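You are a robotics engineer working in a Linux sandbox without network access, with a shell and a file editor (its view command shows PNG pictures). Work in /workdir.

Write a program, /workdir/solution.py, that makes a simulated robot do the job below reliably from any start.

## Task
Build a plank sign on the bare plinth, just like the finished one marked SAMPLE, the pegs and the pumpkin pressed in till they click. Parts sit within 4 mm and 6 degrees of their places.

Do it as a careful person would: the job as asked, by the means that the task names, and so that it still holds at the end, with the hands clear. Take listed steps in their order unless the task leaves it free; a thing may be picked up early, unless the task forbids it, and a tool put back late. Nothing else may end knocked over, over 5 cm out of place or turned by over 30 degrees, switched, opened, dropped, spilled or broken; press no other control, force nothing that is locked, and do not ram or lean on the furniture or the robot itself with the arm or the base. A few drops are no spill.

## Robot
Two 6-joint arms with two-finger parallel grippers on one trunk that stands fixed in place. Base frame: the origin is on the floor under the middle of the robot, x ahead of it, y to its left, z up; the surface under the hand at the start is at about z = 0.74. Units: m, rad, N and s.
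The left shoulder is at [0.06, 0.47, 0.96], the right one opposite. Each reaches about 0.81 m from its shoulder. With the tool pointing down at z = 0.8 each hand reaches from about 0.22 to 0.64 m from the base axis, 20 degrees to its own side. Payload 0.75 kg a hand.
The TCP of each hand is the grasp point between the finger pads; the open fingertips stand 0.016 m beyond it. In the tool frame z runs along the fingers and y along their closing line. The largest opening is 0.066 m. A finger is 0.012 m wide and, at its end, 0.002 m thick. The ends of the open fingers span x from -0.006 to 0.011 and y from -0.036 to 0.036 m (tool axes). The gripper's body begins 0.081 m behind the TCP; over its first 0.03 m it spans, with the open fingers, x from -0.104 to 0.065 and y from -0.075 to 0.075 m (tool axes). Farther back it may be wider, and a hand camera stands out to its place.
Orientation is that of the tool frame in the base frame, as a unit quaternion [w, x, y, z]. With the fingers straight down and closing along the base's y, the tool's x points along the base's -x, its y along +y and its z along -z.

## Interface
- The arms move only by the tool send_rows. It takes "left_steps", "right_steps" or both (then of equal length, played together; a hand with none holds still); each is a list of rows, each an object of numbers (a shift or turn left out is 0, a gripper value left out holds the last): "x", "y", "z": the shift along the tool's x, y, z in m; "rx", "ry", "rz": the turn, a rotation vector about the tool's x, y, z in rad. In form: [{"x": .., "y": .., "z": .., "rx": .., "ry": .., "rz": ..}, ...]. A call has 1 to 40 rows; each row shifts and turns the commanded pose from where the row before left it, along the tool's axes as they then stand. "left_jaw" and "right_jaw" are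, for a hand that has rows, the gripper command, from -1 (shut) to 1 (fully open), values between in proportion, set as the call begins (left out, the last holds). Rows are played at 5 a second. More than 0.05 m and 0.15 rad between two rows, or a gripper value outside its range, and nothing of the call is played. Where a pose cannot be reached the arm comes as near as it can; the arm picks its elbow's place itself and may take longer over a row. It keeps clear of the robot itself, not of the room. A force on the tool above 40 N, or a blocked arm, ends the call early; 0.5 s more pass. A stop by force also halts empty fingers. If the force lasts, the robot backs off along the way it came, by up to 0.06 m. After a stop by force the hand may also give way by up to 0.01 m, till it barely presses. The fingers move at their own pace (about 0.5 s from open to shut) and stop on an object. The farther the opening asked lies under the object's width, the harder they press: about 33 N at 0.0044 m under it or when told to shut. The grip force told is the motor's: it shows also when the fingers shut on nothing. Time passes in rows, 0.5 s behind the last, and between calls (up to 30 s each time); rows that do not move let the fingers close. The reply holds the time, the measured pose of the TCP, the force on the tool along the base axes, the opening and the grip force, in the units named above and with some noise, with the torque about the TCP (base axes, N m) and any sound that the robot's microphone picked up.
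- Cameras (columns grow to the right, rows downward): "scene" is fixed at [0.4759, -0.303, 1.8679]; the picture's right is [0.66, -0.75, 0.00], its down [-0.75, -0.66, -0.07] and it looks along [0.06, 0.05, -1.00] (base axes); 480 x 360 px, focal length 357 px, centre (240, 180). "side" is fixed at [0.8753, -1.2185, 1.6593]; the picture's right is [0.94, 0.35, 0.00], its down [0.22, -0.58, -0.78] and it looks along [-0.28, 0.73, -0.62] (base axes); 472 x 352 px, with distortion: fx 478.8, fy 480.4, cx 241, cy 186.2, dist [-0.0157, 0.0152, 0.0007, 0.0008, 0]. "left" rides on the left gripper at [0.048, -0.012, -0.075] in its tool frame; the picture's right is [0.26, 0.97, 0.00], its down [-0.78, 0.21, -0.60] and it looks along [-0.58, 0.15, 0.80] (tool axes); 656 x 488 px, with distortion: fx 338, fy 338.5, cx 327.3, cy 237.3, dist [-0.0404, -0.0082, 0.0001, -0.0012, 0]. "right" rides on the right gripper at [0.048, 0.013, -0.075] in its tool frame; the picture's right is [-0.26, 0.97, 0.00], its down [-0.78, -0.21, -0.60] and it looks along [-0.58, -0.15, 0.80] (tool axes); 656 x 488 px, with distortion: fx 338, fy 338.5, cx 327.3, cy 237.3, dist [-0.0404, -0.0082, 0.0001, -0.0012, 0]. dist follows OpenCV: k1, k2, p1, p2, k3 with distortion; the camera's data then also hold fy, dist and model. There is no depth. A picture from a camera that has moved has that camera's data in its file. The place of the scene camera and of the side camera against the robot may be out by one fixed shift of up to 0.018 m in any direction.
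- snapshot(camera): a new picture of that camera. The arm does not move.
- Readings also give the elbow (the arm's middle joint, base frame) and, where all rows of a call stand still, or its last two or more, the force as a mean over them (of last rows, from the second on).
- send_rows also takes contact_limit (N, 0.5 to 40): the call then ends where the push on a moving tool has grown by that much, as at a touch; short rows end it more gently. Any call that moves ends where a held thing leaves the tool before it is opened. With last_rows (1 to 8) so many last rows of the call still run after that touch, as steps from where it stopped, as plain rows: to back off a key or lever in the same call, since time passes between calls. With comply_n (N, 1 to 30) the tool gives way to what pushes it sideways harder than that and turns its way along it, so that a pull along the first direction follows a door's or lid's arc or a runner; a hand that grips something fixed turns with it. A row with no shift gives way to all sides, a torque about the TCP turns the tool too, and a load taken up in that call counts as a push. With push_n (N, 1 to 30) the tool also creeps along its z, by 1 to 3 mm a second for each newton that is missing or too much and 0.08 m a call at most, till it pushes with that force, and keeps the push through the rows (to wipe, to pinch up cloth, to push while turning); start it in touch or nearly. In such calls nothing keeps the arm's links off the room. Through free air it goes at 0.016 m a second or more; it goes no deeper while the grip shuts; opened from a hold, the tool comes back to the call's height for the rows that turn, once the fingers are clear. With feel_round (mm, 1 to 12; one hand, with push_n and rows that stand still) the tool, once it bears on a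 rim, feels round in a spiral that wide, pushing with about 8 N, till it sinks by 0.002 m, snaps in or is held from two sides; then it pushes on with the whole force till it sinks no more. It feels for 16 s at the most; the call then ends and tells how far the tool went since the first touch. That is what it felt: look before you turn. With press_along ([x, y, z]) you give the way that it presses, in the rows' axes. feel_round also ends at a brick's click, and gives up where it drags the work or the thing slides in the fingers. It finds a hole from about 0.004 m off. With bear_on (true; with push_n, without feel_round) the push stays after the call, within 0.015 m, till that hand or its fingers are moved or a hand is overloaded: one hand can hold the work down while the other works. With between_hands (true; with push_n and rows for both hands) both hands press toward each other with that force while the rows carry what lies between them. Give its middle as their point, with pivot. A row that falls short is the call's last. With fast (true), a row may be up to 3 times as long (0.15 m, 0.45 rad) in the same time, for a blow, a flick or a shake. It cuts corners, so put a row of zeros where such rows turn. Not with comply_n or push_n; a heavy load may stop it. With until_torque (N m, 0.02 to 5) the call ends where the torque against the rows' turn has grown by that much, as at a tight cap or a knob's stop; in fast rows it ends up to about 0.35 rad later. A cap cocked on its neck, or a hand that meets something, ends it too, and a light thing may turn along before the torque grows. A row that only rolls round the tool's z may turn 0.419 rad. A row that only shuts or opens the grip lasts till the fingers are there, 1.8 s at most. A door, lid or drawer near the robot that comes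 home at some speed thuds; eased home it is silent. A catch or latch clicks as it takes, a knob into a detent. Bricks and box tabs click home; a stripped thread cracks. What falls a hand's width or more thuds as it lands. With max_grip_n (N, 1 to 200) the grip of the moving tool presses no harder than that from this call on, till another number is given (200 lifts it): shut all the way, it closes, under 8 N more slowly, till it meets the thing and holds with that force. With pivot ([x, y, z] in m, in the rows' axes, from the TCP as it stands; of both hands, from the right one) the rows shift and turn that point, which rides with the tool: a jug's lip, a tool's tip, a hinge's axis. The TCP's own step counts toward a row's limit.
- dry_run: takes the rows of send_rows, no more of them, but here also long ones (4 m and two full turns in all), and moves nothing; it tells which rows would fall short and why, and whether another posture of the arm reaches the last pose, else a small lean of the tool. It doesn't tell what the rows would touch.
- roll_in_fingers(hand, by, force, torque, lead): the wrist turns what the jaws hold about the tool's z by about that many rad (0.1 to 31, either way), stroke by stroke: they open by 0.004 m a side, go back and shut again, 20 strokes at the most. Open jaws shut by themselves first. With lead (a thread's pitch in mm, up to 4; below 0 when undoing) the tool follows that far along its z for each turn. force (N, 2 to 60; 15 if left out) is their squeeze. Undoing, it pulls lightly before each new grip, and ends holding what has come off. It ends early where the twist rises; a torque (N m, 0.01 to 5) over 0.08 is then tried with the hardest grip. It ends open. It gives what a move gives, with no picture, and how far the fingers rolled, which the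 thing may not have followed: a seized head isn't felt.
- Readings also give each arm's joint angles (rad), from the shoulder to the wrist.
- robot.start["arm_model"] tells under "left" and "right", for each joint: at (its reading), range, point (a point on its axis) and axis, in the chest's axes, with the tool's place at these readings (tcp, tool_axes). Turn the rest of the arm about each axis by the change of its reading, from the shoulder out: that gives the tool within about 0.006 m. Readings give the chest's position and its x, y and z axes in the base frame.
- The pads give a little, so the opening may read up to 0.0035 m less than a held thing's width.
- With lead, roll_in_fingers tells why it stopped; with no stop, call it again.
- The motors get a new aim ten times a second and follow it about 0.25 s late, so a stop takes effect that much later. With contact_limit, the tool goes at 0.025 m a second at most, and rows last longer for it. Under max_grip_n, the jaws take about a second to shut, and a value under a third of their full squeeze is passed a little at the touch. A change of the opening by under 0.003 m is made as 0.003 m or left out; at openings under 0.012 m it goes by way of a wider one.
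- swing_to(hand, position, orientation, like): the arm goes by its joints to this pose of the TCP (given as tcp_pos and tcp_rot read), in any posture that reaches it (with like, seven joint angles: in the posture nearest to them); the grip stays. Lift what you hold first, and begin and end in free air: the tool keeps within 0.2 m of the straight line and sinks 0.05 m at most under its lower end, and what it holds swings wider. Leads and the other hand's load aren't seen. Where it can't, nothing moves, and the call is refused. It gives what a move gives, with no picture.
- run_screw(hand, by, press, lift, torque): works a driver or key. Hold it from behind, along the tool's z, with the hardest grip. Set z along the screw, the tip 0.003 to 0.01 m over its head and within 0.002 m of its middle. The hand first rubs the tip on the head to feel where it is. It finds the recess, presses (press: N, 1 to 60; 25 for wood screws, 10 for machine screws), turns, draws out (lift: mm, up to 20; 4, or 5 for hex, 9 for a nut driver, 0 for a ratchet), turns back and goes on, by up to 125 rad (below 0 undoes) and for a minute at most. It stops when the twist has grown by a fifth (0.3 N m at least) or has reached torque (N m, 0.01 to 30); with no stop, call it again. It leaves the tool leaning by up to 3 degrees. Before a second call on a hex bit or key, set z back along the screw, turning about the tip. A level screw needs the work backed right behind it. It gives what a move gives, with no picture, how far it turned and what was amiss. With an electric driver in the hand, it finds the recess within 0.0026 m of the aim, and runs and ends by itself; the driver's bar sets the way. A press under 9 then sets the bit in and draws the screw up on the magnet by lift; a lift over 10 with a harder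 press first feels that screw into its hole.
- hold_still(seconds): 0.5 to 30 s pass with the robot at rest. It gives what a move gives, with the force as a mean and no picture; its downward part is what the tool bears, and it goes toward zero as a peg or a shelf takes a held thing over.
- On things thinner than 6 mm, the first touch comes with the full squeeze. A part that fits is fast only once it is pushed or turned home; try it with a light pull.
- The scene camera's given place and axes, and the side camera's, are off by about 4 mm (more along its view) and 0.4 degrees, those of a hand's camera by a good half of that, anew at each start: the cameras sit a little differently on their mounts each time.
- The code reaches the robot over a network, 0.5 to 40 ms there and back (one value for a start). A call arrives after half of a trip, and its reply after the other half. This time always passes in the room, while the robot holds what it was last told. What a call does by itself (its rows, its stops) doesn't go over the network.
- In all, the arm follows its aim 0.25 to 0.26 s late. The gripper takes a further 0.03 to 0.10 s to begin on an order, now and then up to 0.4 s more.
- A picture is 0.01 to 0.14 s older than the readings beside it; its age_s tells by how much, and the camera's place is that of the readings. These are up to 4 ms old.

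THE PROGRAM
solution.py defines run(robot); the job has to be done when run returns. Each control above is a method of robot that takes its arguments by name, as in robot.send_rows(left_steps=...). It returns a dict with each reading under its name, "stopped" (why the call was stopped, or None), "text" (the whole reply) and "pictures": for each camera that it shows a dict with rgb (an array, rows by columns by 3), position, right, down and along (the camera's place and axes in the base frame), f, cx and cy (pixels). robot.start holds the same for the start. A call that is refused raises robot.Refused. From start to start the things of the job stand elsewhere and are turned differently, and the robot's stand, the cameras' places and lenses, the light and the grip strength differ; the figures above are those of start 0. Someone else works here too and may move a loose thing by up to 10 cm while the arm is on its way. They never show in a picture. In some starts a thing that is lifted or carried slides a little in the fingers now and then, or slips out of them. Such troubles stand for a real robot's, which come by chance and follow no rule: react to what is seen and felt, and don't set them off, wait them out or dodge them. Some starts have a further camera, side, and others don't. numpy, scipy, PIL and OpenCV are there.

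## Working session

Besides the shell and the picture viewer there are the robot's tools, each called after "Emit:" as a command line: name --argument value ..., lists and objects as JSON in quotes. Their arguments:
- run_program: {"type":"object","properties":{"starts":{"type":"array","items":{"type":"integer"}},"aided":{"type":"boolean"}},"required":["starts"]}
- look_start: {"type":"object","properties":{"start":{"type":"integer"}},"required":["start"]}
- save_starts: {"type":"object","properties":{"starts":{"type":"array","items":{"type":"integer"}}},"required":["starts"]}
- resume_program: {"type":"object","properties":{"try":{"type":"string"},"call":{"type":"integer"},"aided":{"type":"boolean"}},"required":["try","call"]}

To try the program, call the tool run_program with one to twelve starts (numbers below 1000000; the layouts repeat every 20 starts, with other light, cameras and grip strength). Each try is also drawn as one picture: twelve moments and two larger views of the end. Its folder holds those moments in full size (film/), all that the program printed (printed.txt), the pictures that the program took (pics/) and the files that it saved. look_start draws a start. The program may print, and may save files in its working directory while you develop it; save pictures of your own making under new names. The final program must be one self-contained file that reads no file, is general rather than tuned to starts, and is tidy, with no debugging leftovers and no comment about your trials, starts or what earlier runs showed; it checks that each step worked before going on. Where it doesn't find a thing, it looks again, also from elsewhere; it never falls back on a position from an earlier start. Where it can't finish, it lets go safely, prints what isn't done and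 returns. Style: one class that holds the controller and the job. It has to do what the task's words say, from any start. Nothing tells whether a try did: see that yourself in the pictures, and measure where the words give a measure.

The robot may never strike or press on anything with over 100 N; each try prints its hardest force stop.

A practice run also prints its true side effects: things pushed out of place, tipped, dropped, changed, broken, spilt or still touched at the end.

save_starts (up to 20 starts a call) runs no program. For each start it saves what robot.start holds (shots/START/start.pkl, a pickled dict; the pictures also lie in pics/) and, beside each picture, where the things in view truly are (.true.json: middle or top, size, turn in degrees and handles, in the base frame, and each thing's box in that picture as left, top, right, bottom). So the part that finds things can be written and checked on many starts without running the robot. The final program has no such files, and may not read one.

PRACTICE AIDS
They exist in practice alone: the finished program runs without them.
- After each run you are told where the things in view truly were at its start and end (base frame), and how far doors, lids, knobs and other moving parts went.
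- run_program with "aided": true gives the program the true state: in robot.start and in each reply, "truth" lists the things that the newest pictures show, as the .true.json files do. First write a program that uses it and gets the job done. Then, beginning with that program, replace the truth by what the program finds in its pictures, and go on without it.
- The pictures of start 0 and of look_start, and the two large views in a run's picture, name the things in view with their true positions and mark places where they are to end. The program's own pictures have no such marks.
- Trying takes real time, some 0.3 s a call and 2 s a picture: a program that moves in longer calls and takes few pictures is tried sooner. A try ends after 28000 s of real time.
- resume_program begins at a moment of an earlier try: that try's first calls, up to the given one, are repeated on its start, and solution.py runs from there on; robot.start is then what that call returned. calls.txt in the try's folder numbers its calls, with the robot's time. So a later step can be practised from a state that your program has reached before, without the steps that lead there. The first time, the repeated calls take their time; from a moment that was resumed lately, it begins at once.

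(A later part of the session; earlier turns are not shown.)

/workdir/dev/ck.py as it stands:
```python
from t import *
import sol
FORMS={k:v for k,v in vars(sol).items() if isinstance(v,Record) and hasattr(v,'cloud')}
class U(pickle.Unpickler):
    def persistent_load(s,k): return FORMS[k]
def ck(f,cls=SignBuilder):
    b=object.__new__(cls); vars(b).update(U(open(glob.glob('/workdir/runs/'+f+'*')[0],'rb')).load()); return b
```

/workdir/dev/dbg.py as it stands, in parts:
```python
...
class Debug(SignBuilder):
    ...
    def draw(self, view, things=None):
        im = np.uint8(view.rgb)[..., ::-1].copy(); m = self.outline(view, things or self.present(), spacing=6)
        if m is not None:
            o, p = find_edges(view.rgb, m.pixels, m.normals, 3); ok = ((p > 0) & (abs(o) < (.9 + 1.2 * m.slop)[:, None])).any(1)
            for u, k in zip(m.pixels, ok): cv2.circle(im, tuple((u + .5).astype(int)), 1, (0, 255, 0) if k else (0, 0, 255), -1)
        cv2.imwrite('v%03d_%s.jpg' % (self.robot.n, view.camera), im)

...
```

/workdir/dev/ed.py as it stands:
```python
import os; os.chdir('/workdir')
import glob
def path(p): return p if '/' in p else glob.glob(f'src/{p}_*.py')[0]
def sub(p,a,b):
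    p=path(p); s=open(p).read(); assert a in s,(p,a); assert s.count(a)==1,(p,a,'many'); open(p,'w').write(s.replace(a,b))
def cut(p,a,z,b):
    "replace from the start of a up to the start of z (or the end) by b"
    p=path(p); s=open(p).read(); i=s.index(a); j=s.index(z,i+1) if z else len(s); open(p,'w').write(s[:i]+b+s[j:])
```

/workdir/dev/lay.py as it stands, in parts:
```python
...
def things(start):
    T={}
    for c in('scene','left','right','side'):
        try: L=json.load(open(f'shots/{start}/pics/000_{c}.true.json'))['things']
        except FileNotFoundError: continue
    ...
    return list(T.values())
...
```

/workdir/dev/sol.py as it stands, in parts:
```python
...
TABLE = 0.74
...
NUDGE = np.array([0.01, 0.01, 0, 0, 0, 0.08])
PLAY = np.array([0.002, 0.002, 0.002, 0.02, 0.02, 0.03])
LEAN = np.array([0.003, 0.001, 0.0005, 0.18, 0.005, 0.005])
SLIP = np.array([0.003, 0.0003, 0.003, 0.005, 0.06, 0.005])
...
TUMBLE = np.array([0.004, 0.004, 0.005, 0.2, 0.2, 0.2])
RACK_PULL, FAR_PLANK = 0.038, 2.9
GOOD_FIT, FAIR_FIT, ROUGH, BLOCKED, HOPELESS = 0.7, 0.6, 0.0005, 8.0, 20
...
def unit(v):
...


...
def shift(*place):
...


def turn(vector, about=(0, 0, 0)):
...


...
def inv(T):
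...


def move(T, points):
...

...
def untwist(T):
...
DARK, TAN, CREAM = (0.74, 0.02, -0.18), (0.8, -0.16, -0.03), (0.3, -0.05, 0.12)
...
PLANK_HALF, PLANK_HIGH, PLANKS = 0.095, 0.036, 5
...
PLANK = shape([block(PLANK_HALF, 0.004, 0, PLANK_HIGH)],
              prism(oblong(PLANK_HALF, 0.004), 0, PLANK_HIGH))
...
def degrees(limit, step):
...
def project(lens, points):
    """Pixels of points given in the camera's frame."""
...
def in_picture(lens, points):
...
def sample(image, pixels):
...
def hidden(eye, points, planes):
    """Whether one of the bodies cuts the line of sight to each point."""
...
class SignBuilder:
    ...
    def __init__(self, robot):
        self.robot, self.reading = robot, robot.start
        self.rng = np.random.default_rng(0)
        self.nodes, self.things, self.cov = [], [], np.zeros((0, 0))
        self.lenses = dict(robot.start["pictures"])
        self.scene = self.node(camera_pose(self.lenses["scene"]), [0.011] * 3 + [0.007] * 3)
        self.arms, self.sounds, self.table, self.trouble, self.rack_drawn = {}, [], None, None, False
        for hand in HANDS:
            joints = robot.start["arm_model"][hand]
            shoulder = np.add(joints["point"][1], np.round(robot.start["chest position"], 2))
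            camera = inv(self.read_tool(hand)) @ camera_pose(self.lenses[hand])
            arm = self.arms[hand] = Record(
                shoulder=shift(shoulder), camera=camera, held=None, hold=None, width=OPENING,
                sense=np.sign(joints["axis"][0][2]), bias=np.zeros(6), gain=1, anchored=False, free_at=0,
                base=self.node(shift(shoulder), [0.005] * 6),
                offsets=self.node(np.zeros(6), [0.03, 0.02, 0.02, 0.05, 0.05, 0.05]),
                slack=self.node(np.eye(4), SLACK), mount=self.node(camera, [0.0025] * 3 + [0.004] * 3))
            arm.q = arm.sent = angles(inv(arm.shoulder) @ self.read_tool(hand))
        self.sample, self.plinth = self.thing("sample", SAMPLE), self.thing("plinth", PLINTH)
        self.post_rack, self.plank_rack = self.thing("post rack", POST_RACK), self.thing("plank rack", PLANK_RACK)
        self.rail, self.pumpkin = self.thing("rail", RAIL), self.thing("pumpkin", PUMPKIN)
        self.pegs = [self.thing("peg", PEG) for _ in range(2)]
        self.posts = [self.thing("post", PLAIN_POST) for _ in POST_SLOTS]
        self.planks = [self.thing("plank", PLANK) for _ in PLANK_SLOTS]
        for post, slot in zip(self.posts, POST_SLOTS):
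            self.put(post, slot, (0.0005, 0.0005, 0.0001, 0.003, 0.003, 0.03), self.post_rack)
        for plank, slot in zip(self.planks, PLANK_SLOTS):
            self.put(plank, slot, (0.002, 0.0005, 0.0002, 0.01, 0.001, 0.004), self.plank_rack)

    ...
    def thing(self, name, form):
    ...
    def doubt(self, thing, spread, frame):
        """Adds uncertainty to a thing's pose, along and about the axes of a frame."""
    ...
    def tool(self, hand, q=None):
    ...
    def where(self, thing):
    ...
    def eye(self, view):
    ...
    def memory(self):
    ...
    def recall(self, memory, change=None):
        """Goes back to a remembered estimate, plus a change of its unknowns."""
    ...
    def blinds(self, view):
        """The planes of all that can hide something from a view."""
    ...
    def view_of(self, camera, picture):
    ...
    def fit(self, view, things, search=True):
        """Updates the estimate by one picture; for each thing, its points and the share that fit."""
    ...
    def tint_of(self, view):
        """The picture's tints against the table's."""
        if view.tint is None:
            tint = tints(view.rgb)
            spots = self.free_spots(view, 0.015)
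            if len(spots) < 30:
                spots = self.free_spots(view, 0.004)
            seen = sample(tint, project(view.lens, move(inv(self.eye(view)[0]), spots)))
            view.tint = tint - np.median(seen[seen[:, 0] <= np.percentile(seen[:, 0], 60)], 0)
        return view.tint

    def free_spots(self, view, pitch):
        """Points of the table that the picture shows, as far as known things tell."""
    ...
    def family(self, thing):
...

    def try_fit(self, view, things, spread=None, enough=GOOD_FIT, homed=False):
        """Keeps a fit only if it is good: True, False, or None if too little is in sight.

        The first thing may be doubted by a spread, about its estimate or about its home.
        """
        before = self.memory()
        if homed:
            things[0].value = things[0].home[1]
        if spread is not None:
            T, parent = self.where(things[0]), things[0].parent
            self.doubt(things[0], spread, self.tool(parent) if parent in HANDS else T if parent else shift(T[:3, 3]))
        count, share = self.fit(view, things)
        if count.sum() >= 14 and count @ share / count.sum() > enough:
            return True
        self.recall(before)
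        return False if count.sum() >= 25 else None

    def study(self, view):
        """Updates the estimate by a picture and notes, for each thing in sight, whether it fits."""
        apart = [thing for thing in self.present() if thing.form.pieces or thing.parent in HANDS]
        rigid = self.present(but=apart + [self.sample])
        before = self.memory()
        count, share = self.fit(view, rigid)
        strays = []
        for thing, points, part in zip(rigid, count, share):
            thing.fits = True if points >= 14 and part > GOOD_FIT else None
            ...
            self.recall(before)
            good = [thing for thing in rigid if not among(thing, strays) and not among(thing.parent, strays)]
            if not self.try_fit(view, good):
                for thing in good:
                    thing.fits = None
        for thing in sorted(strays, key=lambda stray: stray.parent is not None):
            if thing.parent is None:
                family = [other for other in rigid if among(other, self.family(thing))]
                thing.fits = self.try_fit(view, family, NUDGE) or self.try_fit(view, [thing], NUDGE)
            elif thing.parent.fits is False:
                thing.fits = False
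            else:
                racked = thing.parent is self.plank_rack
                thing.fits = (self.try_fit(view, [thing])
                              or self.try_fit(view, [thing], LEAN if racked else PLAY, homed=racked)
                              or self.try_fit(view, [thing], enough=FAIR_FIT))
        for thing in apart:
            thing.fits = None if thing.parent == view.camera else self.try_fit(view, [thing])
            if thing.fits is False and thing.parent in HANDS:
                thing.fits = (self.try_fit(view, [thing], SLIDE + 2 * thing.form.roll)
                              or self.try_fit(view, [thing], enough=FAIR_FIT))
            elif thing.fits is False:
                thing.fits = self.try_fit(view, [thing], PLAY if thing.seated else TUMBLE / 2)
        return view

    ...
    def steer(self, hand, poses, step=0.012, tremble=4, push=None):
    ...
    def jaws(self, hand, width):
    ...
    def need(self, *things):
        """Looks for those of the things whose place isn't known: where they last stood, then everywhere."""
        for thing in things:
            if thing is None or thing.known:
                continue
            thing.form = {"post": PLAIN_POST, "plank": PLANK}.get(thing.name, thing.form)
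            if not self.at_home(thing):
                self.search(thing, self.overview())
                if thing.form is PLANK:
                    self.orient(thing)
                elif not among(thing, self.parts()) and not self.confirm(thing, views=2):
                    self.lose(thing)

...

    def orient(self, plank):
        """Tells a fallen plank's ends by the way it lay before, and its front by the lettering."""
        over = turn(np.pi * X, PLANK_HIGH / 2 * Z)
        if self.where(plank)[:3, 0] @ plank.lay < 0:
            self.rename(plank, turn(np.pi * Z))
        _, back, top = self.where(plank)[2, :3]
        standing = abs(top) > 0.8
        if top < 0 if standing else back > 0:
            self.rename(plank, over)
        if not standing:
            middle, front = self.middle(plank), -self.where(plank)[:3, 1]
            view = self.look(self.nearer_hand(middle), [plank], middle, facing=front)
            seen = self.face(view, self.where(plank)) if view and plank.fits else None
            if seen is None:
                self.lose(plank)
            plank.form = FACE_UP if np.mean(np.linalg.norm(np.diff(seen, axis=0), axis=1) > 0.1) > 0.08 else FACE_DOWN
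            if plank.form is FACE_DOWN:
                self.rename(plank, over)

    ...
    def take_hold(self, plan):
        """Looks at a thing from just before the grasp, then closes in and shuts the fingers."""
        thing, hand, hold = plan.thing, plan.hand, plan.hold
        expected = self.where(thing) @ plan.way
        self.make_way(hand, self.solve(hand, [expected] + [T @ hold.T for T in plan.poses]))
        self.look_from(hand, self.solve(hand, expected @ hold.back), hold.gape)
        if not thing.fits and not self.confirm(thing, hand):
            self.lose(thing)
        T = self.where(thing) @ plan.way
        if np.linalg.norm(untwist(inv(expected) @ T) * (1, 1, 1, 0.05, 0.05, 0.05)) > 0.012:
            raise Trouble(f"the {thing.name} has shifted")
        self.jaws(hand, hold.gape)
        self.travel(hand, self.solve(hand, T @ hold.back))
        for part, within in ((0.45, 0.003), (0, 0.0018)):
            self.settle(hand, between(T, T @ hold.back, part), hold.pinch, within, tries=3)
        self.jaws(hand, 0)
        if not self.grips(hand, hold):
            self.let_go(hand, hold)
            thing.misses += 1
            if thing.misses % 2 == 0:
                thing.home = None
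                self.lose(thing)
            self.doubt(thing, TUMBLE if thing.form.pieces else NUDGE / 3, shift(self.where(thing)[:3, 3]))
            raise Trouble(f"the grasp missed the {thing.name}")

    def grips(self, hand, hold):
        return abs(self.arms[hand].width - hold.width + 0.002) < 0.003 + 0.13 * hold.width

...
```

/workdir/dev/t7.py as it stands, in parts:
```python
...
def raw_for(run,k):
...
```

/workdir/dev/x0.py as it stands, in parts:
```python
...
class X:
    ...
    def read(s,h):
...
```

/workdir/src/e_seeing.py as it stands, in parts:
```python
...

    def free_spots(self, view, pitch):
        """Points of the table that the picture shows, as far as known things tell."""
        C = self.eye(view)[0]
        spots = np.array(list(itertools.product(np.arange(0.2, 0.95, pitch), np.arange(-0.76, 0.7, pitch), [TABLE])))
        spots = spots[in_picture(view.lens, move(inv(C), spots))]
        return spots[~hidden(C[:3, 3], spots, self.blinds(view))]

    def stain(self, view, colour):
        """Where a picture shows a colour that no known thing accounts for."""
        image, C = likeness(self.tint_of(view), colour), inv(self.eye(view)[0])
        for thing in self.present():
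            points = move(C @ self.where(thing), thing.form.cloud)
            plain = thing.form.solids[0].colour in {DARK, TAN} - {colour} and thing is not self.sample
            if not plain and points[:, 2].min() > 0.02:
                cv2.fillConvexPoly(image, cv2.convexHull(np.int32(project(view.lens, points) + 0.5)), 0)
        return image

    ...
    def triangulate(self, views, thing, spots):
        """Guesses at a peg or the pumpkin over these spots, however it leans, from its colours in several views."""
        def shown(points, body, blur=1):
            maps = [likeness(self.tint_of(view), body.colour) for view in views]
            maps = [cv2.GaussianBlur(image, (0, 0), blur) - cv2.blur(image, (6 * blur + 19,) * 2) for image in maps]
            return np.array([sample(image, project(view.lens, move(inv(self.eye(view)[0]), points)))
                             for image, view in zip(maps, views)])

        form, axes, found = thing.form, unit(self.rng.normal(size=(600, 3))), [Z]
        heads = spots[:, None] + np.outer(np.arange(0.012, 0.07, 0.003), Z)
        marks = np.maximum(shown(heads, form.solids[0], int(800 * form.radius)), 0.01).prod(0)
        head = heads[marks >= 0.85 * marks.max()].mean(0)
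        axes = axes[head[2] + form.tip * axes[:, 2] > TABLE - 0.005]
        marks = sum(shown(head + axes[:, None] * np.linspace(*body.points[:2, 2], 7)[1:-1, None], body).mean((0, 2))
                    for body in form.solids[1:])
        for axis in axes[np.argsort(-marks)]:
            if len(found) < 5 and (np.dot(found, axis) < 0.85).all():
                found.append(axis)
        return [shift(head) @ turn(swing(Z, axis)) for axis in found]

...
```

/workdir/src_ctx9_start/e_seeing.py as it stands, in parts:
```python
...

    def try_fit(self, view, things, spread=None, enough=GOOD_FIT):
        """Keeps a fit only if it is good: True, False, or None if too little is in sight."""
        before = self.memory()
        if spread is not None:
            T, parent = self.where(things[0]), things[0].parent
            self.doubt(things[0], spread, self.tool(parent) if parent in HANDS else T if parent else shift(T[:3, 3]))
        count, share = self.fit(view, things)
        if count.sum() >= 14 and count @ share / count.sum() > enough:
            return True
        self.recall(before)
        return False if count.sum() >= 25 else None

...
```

```bash
cd /workdir/dev; cat > e_.py <<'E'
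from ed import *
sub('e','''    def try_fit(self, view, things, spread=None, enough=GOOD_FIT, homed=False):
        """Keeps a fit only if it is good: True, False, or None if too little is in sight.

        The first thing may be doubted by a spread, about its estimate or about its home.
        """
        before = self.memory()
        if homed:
            things[0].value = things[0].home[1]
''','''    def try_fit(self, view, things, spread=None, enough=GOOD_FIT):
        """Keeps a fit only if it is good: True, False, or None if too little is in sight."""
        before = self.memory()
''')
sub('e','''            else:
                racked = thing.parent is self.plank_rack
                thing.fits = (self.try_fit(view, [thing])
                              or self.try_fit(view, [thing], LEAN if racked else PLAY, homed=racked)
                              or self.try_fit(view, [thing], enough=FAIR_FIT))
''','''            elif thing.parent is self.plank_rack:
                thing.fits = self.try_fit(view, [thing]) or self.fit_tipped(view, thing)
            else:
                thing.fits = (self.try_fit(view, [thing]) or self.try_fit(view, [thing], PLAY)
                              or self.try_fit(view, [thing], enough=FAIR_FIT))
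''')
sub('e','''                thing.fits = self.try_fit(view, family, NUDGE) or self.try_fit(view, [thing], NUDGE)
''','''                enough = 0.55 if thing is self.plank_rack else GOOD_FIT
                thing.fits = self.try_fit(view, family, NUDGE) or self.try_fit(view, [thing], NUDGE, enough)
''')
sub('e','''    def study(self, view):''','''    def fit_tipped(self, view, plank):
        """Fits a racked plank, upright or tipped either way in its slot; the answer is that of try_fit."""
        before, tried, misfits = self.memory(), [], 0
        for lean in (0, TIPPED, -TIPPED):
            plank.value = plank.home[1] @ turn(lean * X, 0.004 * Z)
            self.doubt(plank, LEAN, self.where(plank))
            (count,), (share,) = self.fit(view, [plank])
            top = move(inv(self.eye(view)[0]) @ self.where(plank), np.linspace((-0.09, 0, 0.035), (0.09, 0, 0.035), 40))
            seen = sample(self.tint_of(view), project(view.lens, top[in_picture(view.lens, top)]))
            painted = plank.colour is None or np.sum(unit(seen[:, :2]) @ unit(plank.colour[:2]) > 0.975) >= 4
            if count >= 14 and share > FAIR_FIT and painted:
                tried.append((share, self.memory()))
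            misfits += count >= 25
            self.recall(before)
        if tried:
            self.recall(max(tried, key=lambda option: option[0])[1])
        return bool(tried) if tried or misfits == 3 else None

    def study(self, view):''')
sub('e','''            if len(spots) < 30:
                spots = self.free_spots(view, 0.004)
            seen = sample(tint, project(view.lens, move(inv(self.eye(view)[0]), spots)))
            view.tint = tint - np.median(seen[seen[:, 0] <= np.percentile(seen[:, 0], 60)], 0)
''','''            if len(spots) < 30:
                spots = self.free_spots(view, 0.004)
            if len(spots) >= 30:
                seen = sample(tint, project(view.lens, move(inv(self.eye(view)[0]), spots)))
                self.grounds[view.camera] = np.median(seen[seen[:, 0] <= np.percentile(seen[:, 0], 60)], 0)
            view.tint = tint - self.grounds.get(view.camera, self.grounds["scene"])
''')
sub('d','self.lenses = dict(robot.start["pictures"])','self.lenses, self.grounds = dict(robot.start["pictures"]), {}')
sub('a','LEAN = np.array([0.003, 0.001, 0.0005, 0.18, 0.005, 0.005])','LEAN = np.array([0.002, 0.001, 0.0005, 0.05, 0.005, 0.005])')
sub('a','RACK_PULL, FAR_PLANK = 0.038, 2.9','RACK_PULL, FAR_PLANK, TIPPED = 0.038, 2.9, 0.38')
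sub('i','''        self.jaws(hand, 0)
        if not self.grips(hand, hold):''','''        if thing.form is PLANK:
            self.tip_plank(thing, hand, hold)
        self.jaws(hand, 0)
        if not self.grips(hand, hold):''')
sub('i','''    def grips(self, hand, hold):''','''    def tip_plank(self, plank, hand, hold):
        """Moves the open fingers to where a standing plank will lean when they shut, so that they don't jerk it."""
        T, pinch = self.where(plank), move(hold.T, hold.pinch)
        _, across, up = (inv(T) @ self.tool(hand))[:3, 1]
        lean = turn(np.arctan(up / across) * X, 0.003 * Z)
        step = move(T @ lean, pinch) - move(T, pinch)
        if np.linalg.norm(step) > 0.002:
            self.steer(hand, [shift(step) @ self.tool(hand)], 0.003, tremble=8)
            plank.value = plank.value @ lean

    def grips(self, hand, hold):''')
E
python e_.py; cat > c4.py <<'E'
from t7 import *
ims=[]
for run,ckn,ks in (('044_start110','ck_228',(232,234,237,239)),('044_start110','ck_258',(262,264,266,268)),('044_start110','ck_292',(295,298,300)),('044_start118','ck_240',(243,)),('044_start118','ck_261',(264,266)),('044_start116','ck_216',(219,225))):
    b=ck(run+'/'+ckn); b.grounds={'scene':np.zeros(3)}
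    for k in ks:
        v=b.view_of(*raw_for(run,k)); t0=time.time(); b.study(v); print(run,k,b.where(b.plank_rack)[:2,3],b.plank_rack.fits,[(t.fits,round(np.degrees(untwist(t.value)[3]))) for t in b.family(b.plank_rack)[1:]],'%.1f'%(time.time()-t0)); ims.append(cv2.resize(draw(b,v),None,fx=.6,fy=.6))
ims+=[ims[0]*0]*(-len(ims)%4); cv2.imwrite('a.png',np.vstack([np.hstack(ims[k:k+4]) for k in range(0,len(ims),4)]))
E
python c4.py
```

```text
044_start110 232 [0.464 0.094] True [(True, 23), (True, 0), (None, 0)] 0.6Traceback (most recent call last):
  File "/workdir/dev/c4.py", line 6, in <module>
    v=b.view_of(*raw_for(run,k)); t0=time.time(); b.study(v); print(run,k,b.where(b.plank_rack)[:2,3],b.plank_rack.fits,[(t.fits,round(np.degrees(untwist(t.value)[3]))) for t in b.family(b.plank_rack)[1:]],'%.1f'%(time.time()-t0)); ims.append(cv2.resize(draw(b,v),None,fx=.6,fy=.6))
                                                  ~~~~~~~^^^
  File "/workdir/dev/sol.py", line 1019, in study
    thing.fits = self.try_fit(view, [thing]) or self.fit_tipped(view, thing)
                                                ~~~~~~~~~~~~~~~^^^^^^^^^^^^^
  File "/workdir/dev/sol.py", line 983, in fit_tipped
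    seen = sample(self.tint_of(view), project(view.lens, top[in_picture(view.lens, top)]))
  File "/workdir/dev/sol.py", line 501, in sample
    grid = pixels.astype(np.float32).reshape(len(pixels), -1, 2)
ValueError: cannot reshape array of size 0 into shape (0,newaxis,2)
```

View /workdir/dev/a.png

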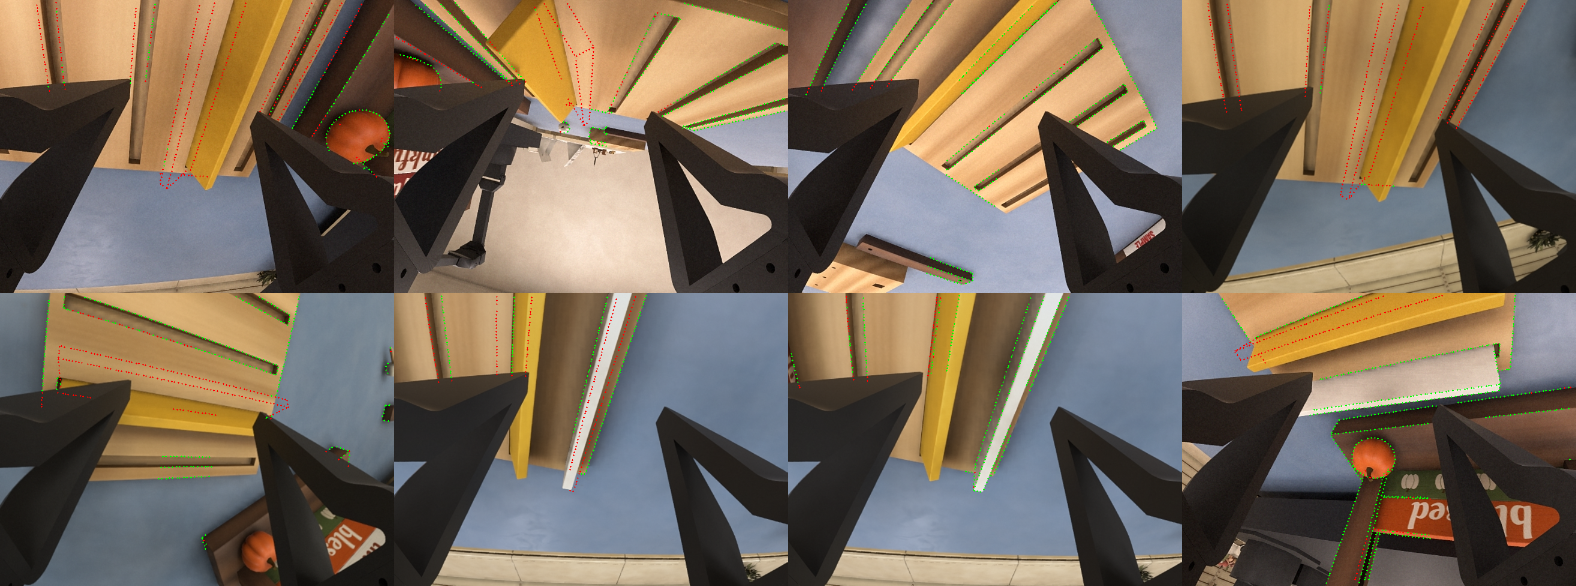

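```bash
cd /workdir/dev; cat > e_.py <<'E'
from ed import *
cut('e','            top = move(inv(self.eye(view)[0]) @ self.where(plank)','                tried.append((share','''            if count >= 14 and share > FAIR_FIT and self.painted(view, plank):
''')
sub('e','''    def fit_tipped(self''','''    def painted(self, view, plank):
        """Whether a plank's top shows its own colour rather than the rack's."""
        seen = self.tints_at(view, move(self.where(plank), np.linspace(-0.09 * X, 0.09 * X, 40) + (PLANK_HIGH + 0.001) * Z))
        if plank.colour is None or not len(seen):
            return True
        own, rack = (np.linalg.norm((seen - colour)[:, :2], axis=1) for colour in (np.multiply(0.85, plank.colour), TAN))
        return np.mean(own < rack) > 0.5

    def fit_tipped(self''')
sub('e','''    def free_spots(self''','''    def shown(self, view, points):
        """Those of the points that a picture shows, as far as known things tell."""
        C = self.eye(view)[0]
        points = points[in_picture(view.lens, move(inv(C), points))]
        return points[~hidden(C[:3, 3], points, self.blinds(view))] if len(points) else points

    def tints_at(self, view, points):
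        points = move(inv(self.eye(view)[0]), self.shown(view, points))
        return sample(self.tint_of(view), project(view.lens, points)) if len(points) else points

    def free_spots(self''')
cut('e','''        """Points of the table that the picture shows''','''    def stain''','''        spots = itertools.product(np.arange(0.2, 0.95, pitch), np.arange(-0.76, 0.7, pitch), [TABLE])
        return self.shown(view, np.array(list(spots)))

''')
cut('g','''        C = self.eye(view)[0]
        points = move(T, [(x, -0.0052''','''    def orient''','''        points = [(x, -0.0052, z) for z in np.linspace(0.008, 0.03, 6) for x in np.linspace(-0.08, 0.08, 33)]
        seen = self.tints_at(view, move(T, points))
        return seen if len(seen) >= 50 and unit((self.eye(view)[0] - T)[:3, 3]) @ T[:3, 1] < -0.25 else None

''')
s=open('/workdir/src/e_seeing.py').read().replace('def shown(points, body, blur=1)','def matches(points, body, blur=1)').replace('np.maximum(shown(heads','np.maximum(matches(heads').replace('sum(shown(head +','sum(matches(head +'); open('/workdir/src/e_seeing.py','w').write(s)
E
python e_.py; python c4.py
```

```text
044_start110 232 [0.464 0.094] True [(True, 23), (True, 0), (None, 0)] 0.4
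044_start110 234 [0.468 0.094] True [(True, 23), (True, 25), (None, 0)] 0.4
044_start110 237 [0.469 0.094] True [(True, 25), (True, 25), (None, 0)] 0.3
044_start110 239 [0.468 0.094] True [(False, 25), (True, 23), (True, 23)] 0.5
044_start110 262 [0.468 0.094] True [(True, 24), (True, 24)] 0.4
044_start110 264 [0.468 0.094] True [(True, 24), (True, 26)] 0.1
044_start110 266 [0.468 0.095] True [(True, 24), (True, 25)] 0.1
044_start110 268 [0.468 0.095] True [(True, 24), (True, 27)] 0.1
044_start110 295 [0.47  0.095] True [(False, -41)] 0.5
044_start110 298 [0.46  0.096] True [(False, -41)] 0.4
044_start110 300 [0.46  0.096] True [(True, 8)] 0.2
044_start118 243 [0.545 0.158] True [(True, 25), (True, 26)] 0.3
044_start118 264 [0.545 0.158] False [(False, -32)] 0.3
044_start118 266 [0.544 0.157] True [(True, 25)] 0.5
044_start116 219 [0.598 0.373] True [(True, 0), (True, 24), (None, 0)] 0.4
044_start116 225 [0.598 0.373] True [(True, -1), (True, 24), (None, 0)] 0.3
```

View /workdir/dev/a.png

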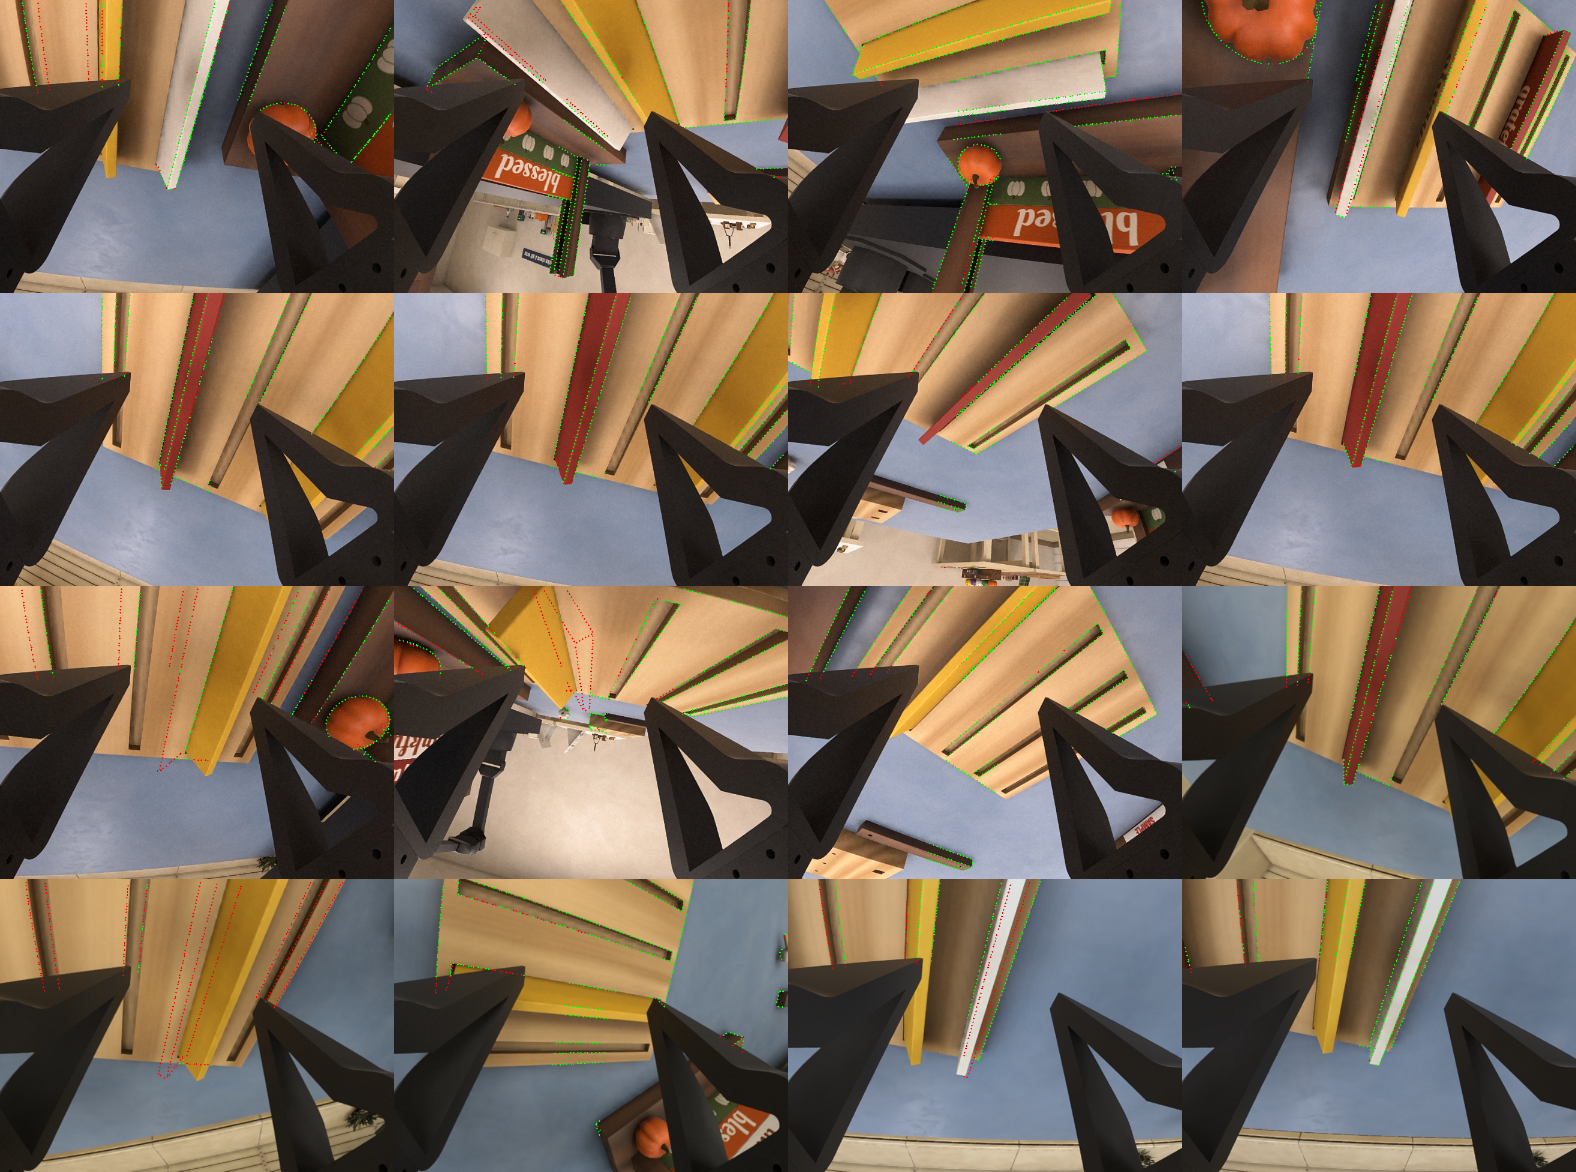

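```bash
cd /workdir; ls; ls src dev | head -120; wc -l src/*.py
```

```text
dev
pics
runs
shots
solution.py
src
src_ctx8_start
src_ctx9_start
start0
dev:
a.png
an1.py
an2.py
b.png
ba.py
ba_004_start0.pkl
ba_006_start7.pkl
ba_006_start8.pkl
build.sh
c.png
c1.py
c2.py
c3.py
c4.py
ck.py
col.py
dbg.py
e1.py
e2.py
e3.py
e4.py
e5.py
e_.py
ed.py
fit0.py
fit_004_start0.pkl
fit_006_start7.pkl
fit_006_start8.pkl
id.py
id2.py
id3.py
k1.py
k2.py
k3.py
k4.py
k5.py
k6.py
k7.py
k8.py
k9.py
kin.py
lag.py
lay.py
lg.sh
m.py
mo0.txt
mock.py
mock_out.txt
mockall.sh
mont.py
o1.txt
o2.txt
plat.py
r2.py
rectify.py
sol.py
sol_old.py
st.py
st2.py
stiff.py
t.py
t1.py
t2.py
t3.py
t4.py
t5.py
t6.py
t7.py
t8.py
t9.py
t9o.py
t_old.py
v0.py
x0.py
x1.py
x2.py
x3.py
x4.py
x5.py
x6.py
z.py

src:
a_geometry.py
b_shapes.py
c_pictures.py
d_state.py
e_seeing.py
f_moving.py
g_survey.py
h_planning.py
i_handling.py
j_job.py
z_run.py
   191 src/a_geometry.py
   271 src/b_shapes.py
   155 src/c_pictures.py
   148 src/d_state.py
   371 src/e_seeing.py
   260 src/f_moving.py
   223 src/g_survey.py
   229 src/h_planning.py
   350 src/i_handling.py
   157 src/j_job.py
     4 src/z_run.py
  2359 total
```

```bash
cd /workdir; cat src/j_job.py src/z_run.py
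```

```text
    # ------------------------------------------------------------ the job

    def attempt(self, step, *things):
        """Tries a step; whether it worked."""
        try:
            step(*things)
        except (Trouble, ValueError, self.robot.Refused) as trouble:
            self.trouble = trouble
            return False
        return True

    def persist(self, step, *things):
        """Tries a step till it works, recovering in between."""
        for _ in range(5):
            if self.attempt(step, *things):
                return
            trouble = self.trouble
            for hand in HANDS:
                self.attempt(self.recover, hand)
            if isinstance(trouble, Blocked):
                break
        raise trouble

    def recover(self, hand):
        """Makes sure of an arm's aim, draws its load out of the work and lays down what has slipped."""
        arm = self.arms[hand]
        if not arm.anchored:
            self.anchor(hand)
        if arm.held and arm.width < 0.003:
            self.attempt(self.lose, arm.held)
        if arm.held:
            slipped, below = not self.grips(hand, arm.hold), arm.free_at - self.tool(hand)[2, 3]
            arm.hold = Record(**{**vars(arm.hold), "width": arm.width + 0.002})
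            if below > 0:
                self.steer(hand, [shift(0, 0, below + 0.005) @ self.tool(hand)], 0.003)
            if slipped:
                self.lay_down(arm.held)
        elif self.reading[hand + "_gripper_force"] > 10:
            self.jaws(hand, min(OPENING, arm.width + SPARE))

    def draw_near(self):
        """Clears a way and pulls the plinth to where both hands can work on it."""
        self.empty_hands()
        for _ in range(5):
            self.need(self.plinth, self.post_rack, self.plank_rack, self.rail)
            self.attempt(self.need, self.pumpkin, *self.pegs)
            way = self.plinth_way()
            if len(way) == 1:
                return
            states = np.array([(*T[:2, 3], yaw_of(T)) for T in way])
            for thing in sorted(self.loose(), key=lambda thing: not thing.form.pieces):
                if self.clearance(self.placed([thing]), PLINTH, np.eye(4), states).min() < 0.015:
                    self.park(thing, way)
            self.drag(way)

    def empty_hands(self, but=None):
        for arm in self.arms.values():
            if arm.held and arm.held is not but:
                self.lay_down(arm.held)

    def fetch(self, thing):
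        """Takes up a part so that it can go into the sign, by way of a better place if need be."""
        for moves in range(3):
            self.need(self.plinth, thing.parent, thing)
            if thing.form is PLAIN_POST:
                self.find_groove(thing)
            plan = self.plan(thing, self.task(thing))
            if plan and (plan.cost < 4 + 2 * moves or thing.form is POST or moves == 2):
                return self.pick(plan)
            try:
                self.park(thing, [self.where(self.plinth)], min(BLOCKED, plan.cost + 1) if plan else BLOCKED)
            except Blocked:
                if plan is None and thing.form.pieces and thing.tries < 2:
                    self.lose(thing)
                if plan is None:
                    raise
                return self.pick(self.plan(thing, self.task(thing)) or plan)
        raise Blocked(f"no hand can set the {thing.name} in")

    def mount(self, thing):
        """Fetches a part, sets it into the sign and checks it."""
        thing.tries += 1
        self.empty_hands(but=None if thing.tries % 3 == 0 else thing)
        if thing.parent not in HANDS:
            self.need(self.plinth, thing.parent, thing)
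            if thing.parent is self.plinth and thing.form is PEG:
                return self.press_again(thing)
            if thing.parent is self.plinth and not thing.form.pieces and self.in_place(thing):
                thing.seated = True
                return
            self.fetch(thing)
        self.need(self.plinth)
        hand, goal = thing.parent, self.hover(thing, self.task(thing))
        if goal is None:
            self.empty_hands()
            raise Trouble(f"the {thing.name} can't be set in the way it is held")
        if thing.form.pieces:
            return self.seat_knob(thing, goal)
        {"post": self.seat_post, "plank": self.seat_plank, "rail": self.seat_rail}[thing.name](thing, goal)
        self.study(self.snap(OTHER[hand]))
        if not thing.fits and not self.confirm(thing, OTHER[hand]):
            self.lose(thing)
        if not self.in_place(thing):
            raise Trouble(f"the {thing.name} is not in its place")
        thing.seated = True

    def press_again(self, peg):
        """Takes a new hold on a peg that stands in its hole, and presses it home."""
        T = self.where(peg)
        goal = shift(0, 0, self.task(peg).goals[0, 2, 3] - T[2, 3]) @ T
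        plan = self.plan(peg, Record(goals=goal @ [turn(roll * Z) for roll in degrees(180, 15)], rise=0, sink=0, extra=0.0))
        if plan is None:
            raise Blocked("no hand can press the peg home")
        self.grab(plan)
        self.press_home(peg, shift(0, 0, goal[2, 3] - T[2, 3]) @ self.where(peg))

    def in_place(self, thing):
        """Whether a part is measured to sit well within what the task allows."""
        T, middle = self.where(thing), move(inv(self.where(thing)), self.middle(thing))
        return any(np.linalg.norm(move(T, middle) - move(goal, middle)) < 0.0035 and
                   np.linalg.norm(untwist(inv(goal) @ T)[3:]) < 0.09 for goal in self.task(thing).goals)

    def order_posts(self):
        """Gives each post the socket that suits it; the posts, the one that goes farther first."""
        def cost(posts):
            self.posts = posts
            plans = [self.plan(post, self.task(post)) for post in posts]
            return sum(plan.cost if plan else HOPELESS for plan in plans)

        self.posts = min(self.posts[:], self.posts[::-1], key=cost)
        shoulder = self.arms[self.nearer_hand(self.middle(self.post_rack))].shoulder
        return sorted(self.posts, key=lambda post: -np.linalg.norm((self.task(post).goals[0] - shoulder)[:3, 3]))

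    def build(self):
        self.survey()
        self.attempt(self.persist, self.draw_rack)
        self.attempt(self.persist, self.draw_near)
        self.attempt(self.persist, self.draw_rack)
        self.need(self.plinth)
        pumpkin = [self.pumpkin]
        for thing in pumpkin + self.order_posts() + pumpkin + self.planks + [self.rail] + self.pegs + pumpkin:
            if not thing.seated and not self.attempt(self.persist, self.mount, thing):
                if not thing.form.pieces:
                    raise self.trouble

    def run(self):
        """Does the job, leaves the hands clear and tells what isn't done."""
        self.attempt(self.build)
        trouble = self.trouble
        self.attempt(self.persist, self.empty_hands)
        for hand, arm in self.arms.items():
            if arm.held:
                self.attempt(self.set_down, arm.held)
            self.attempt(self.persist, self.rest, hand)
        undone = [part.name for part in self.parts() if not part.seated]
        print(f"Not set in: {', '.join(undone)} ({trouble})." if undone else "The sign is built.")


def run(robot):
    SignBuilder(robot).run()
```

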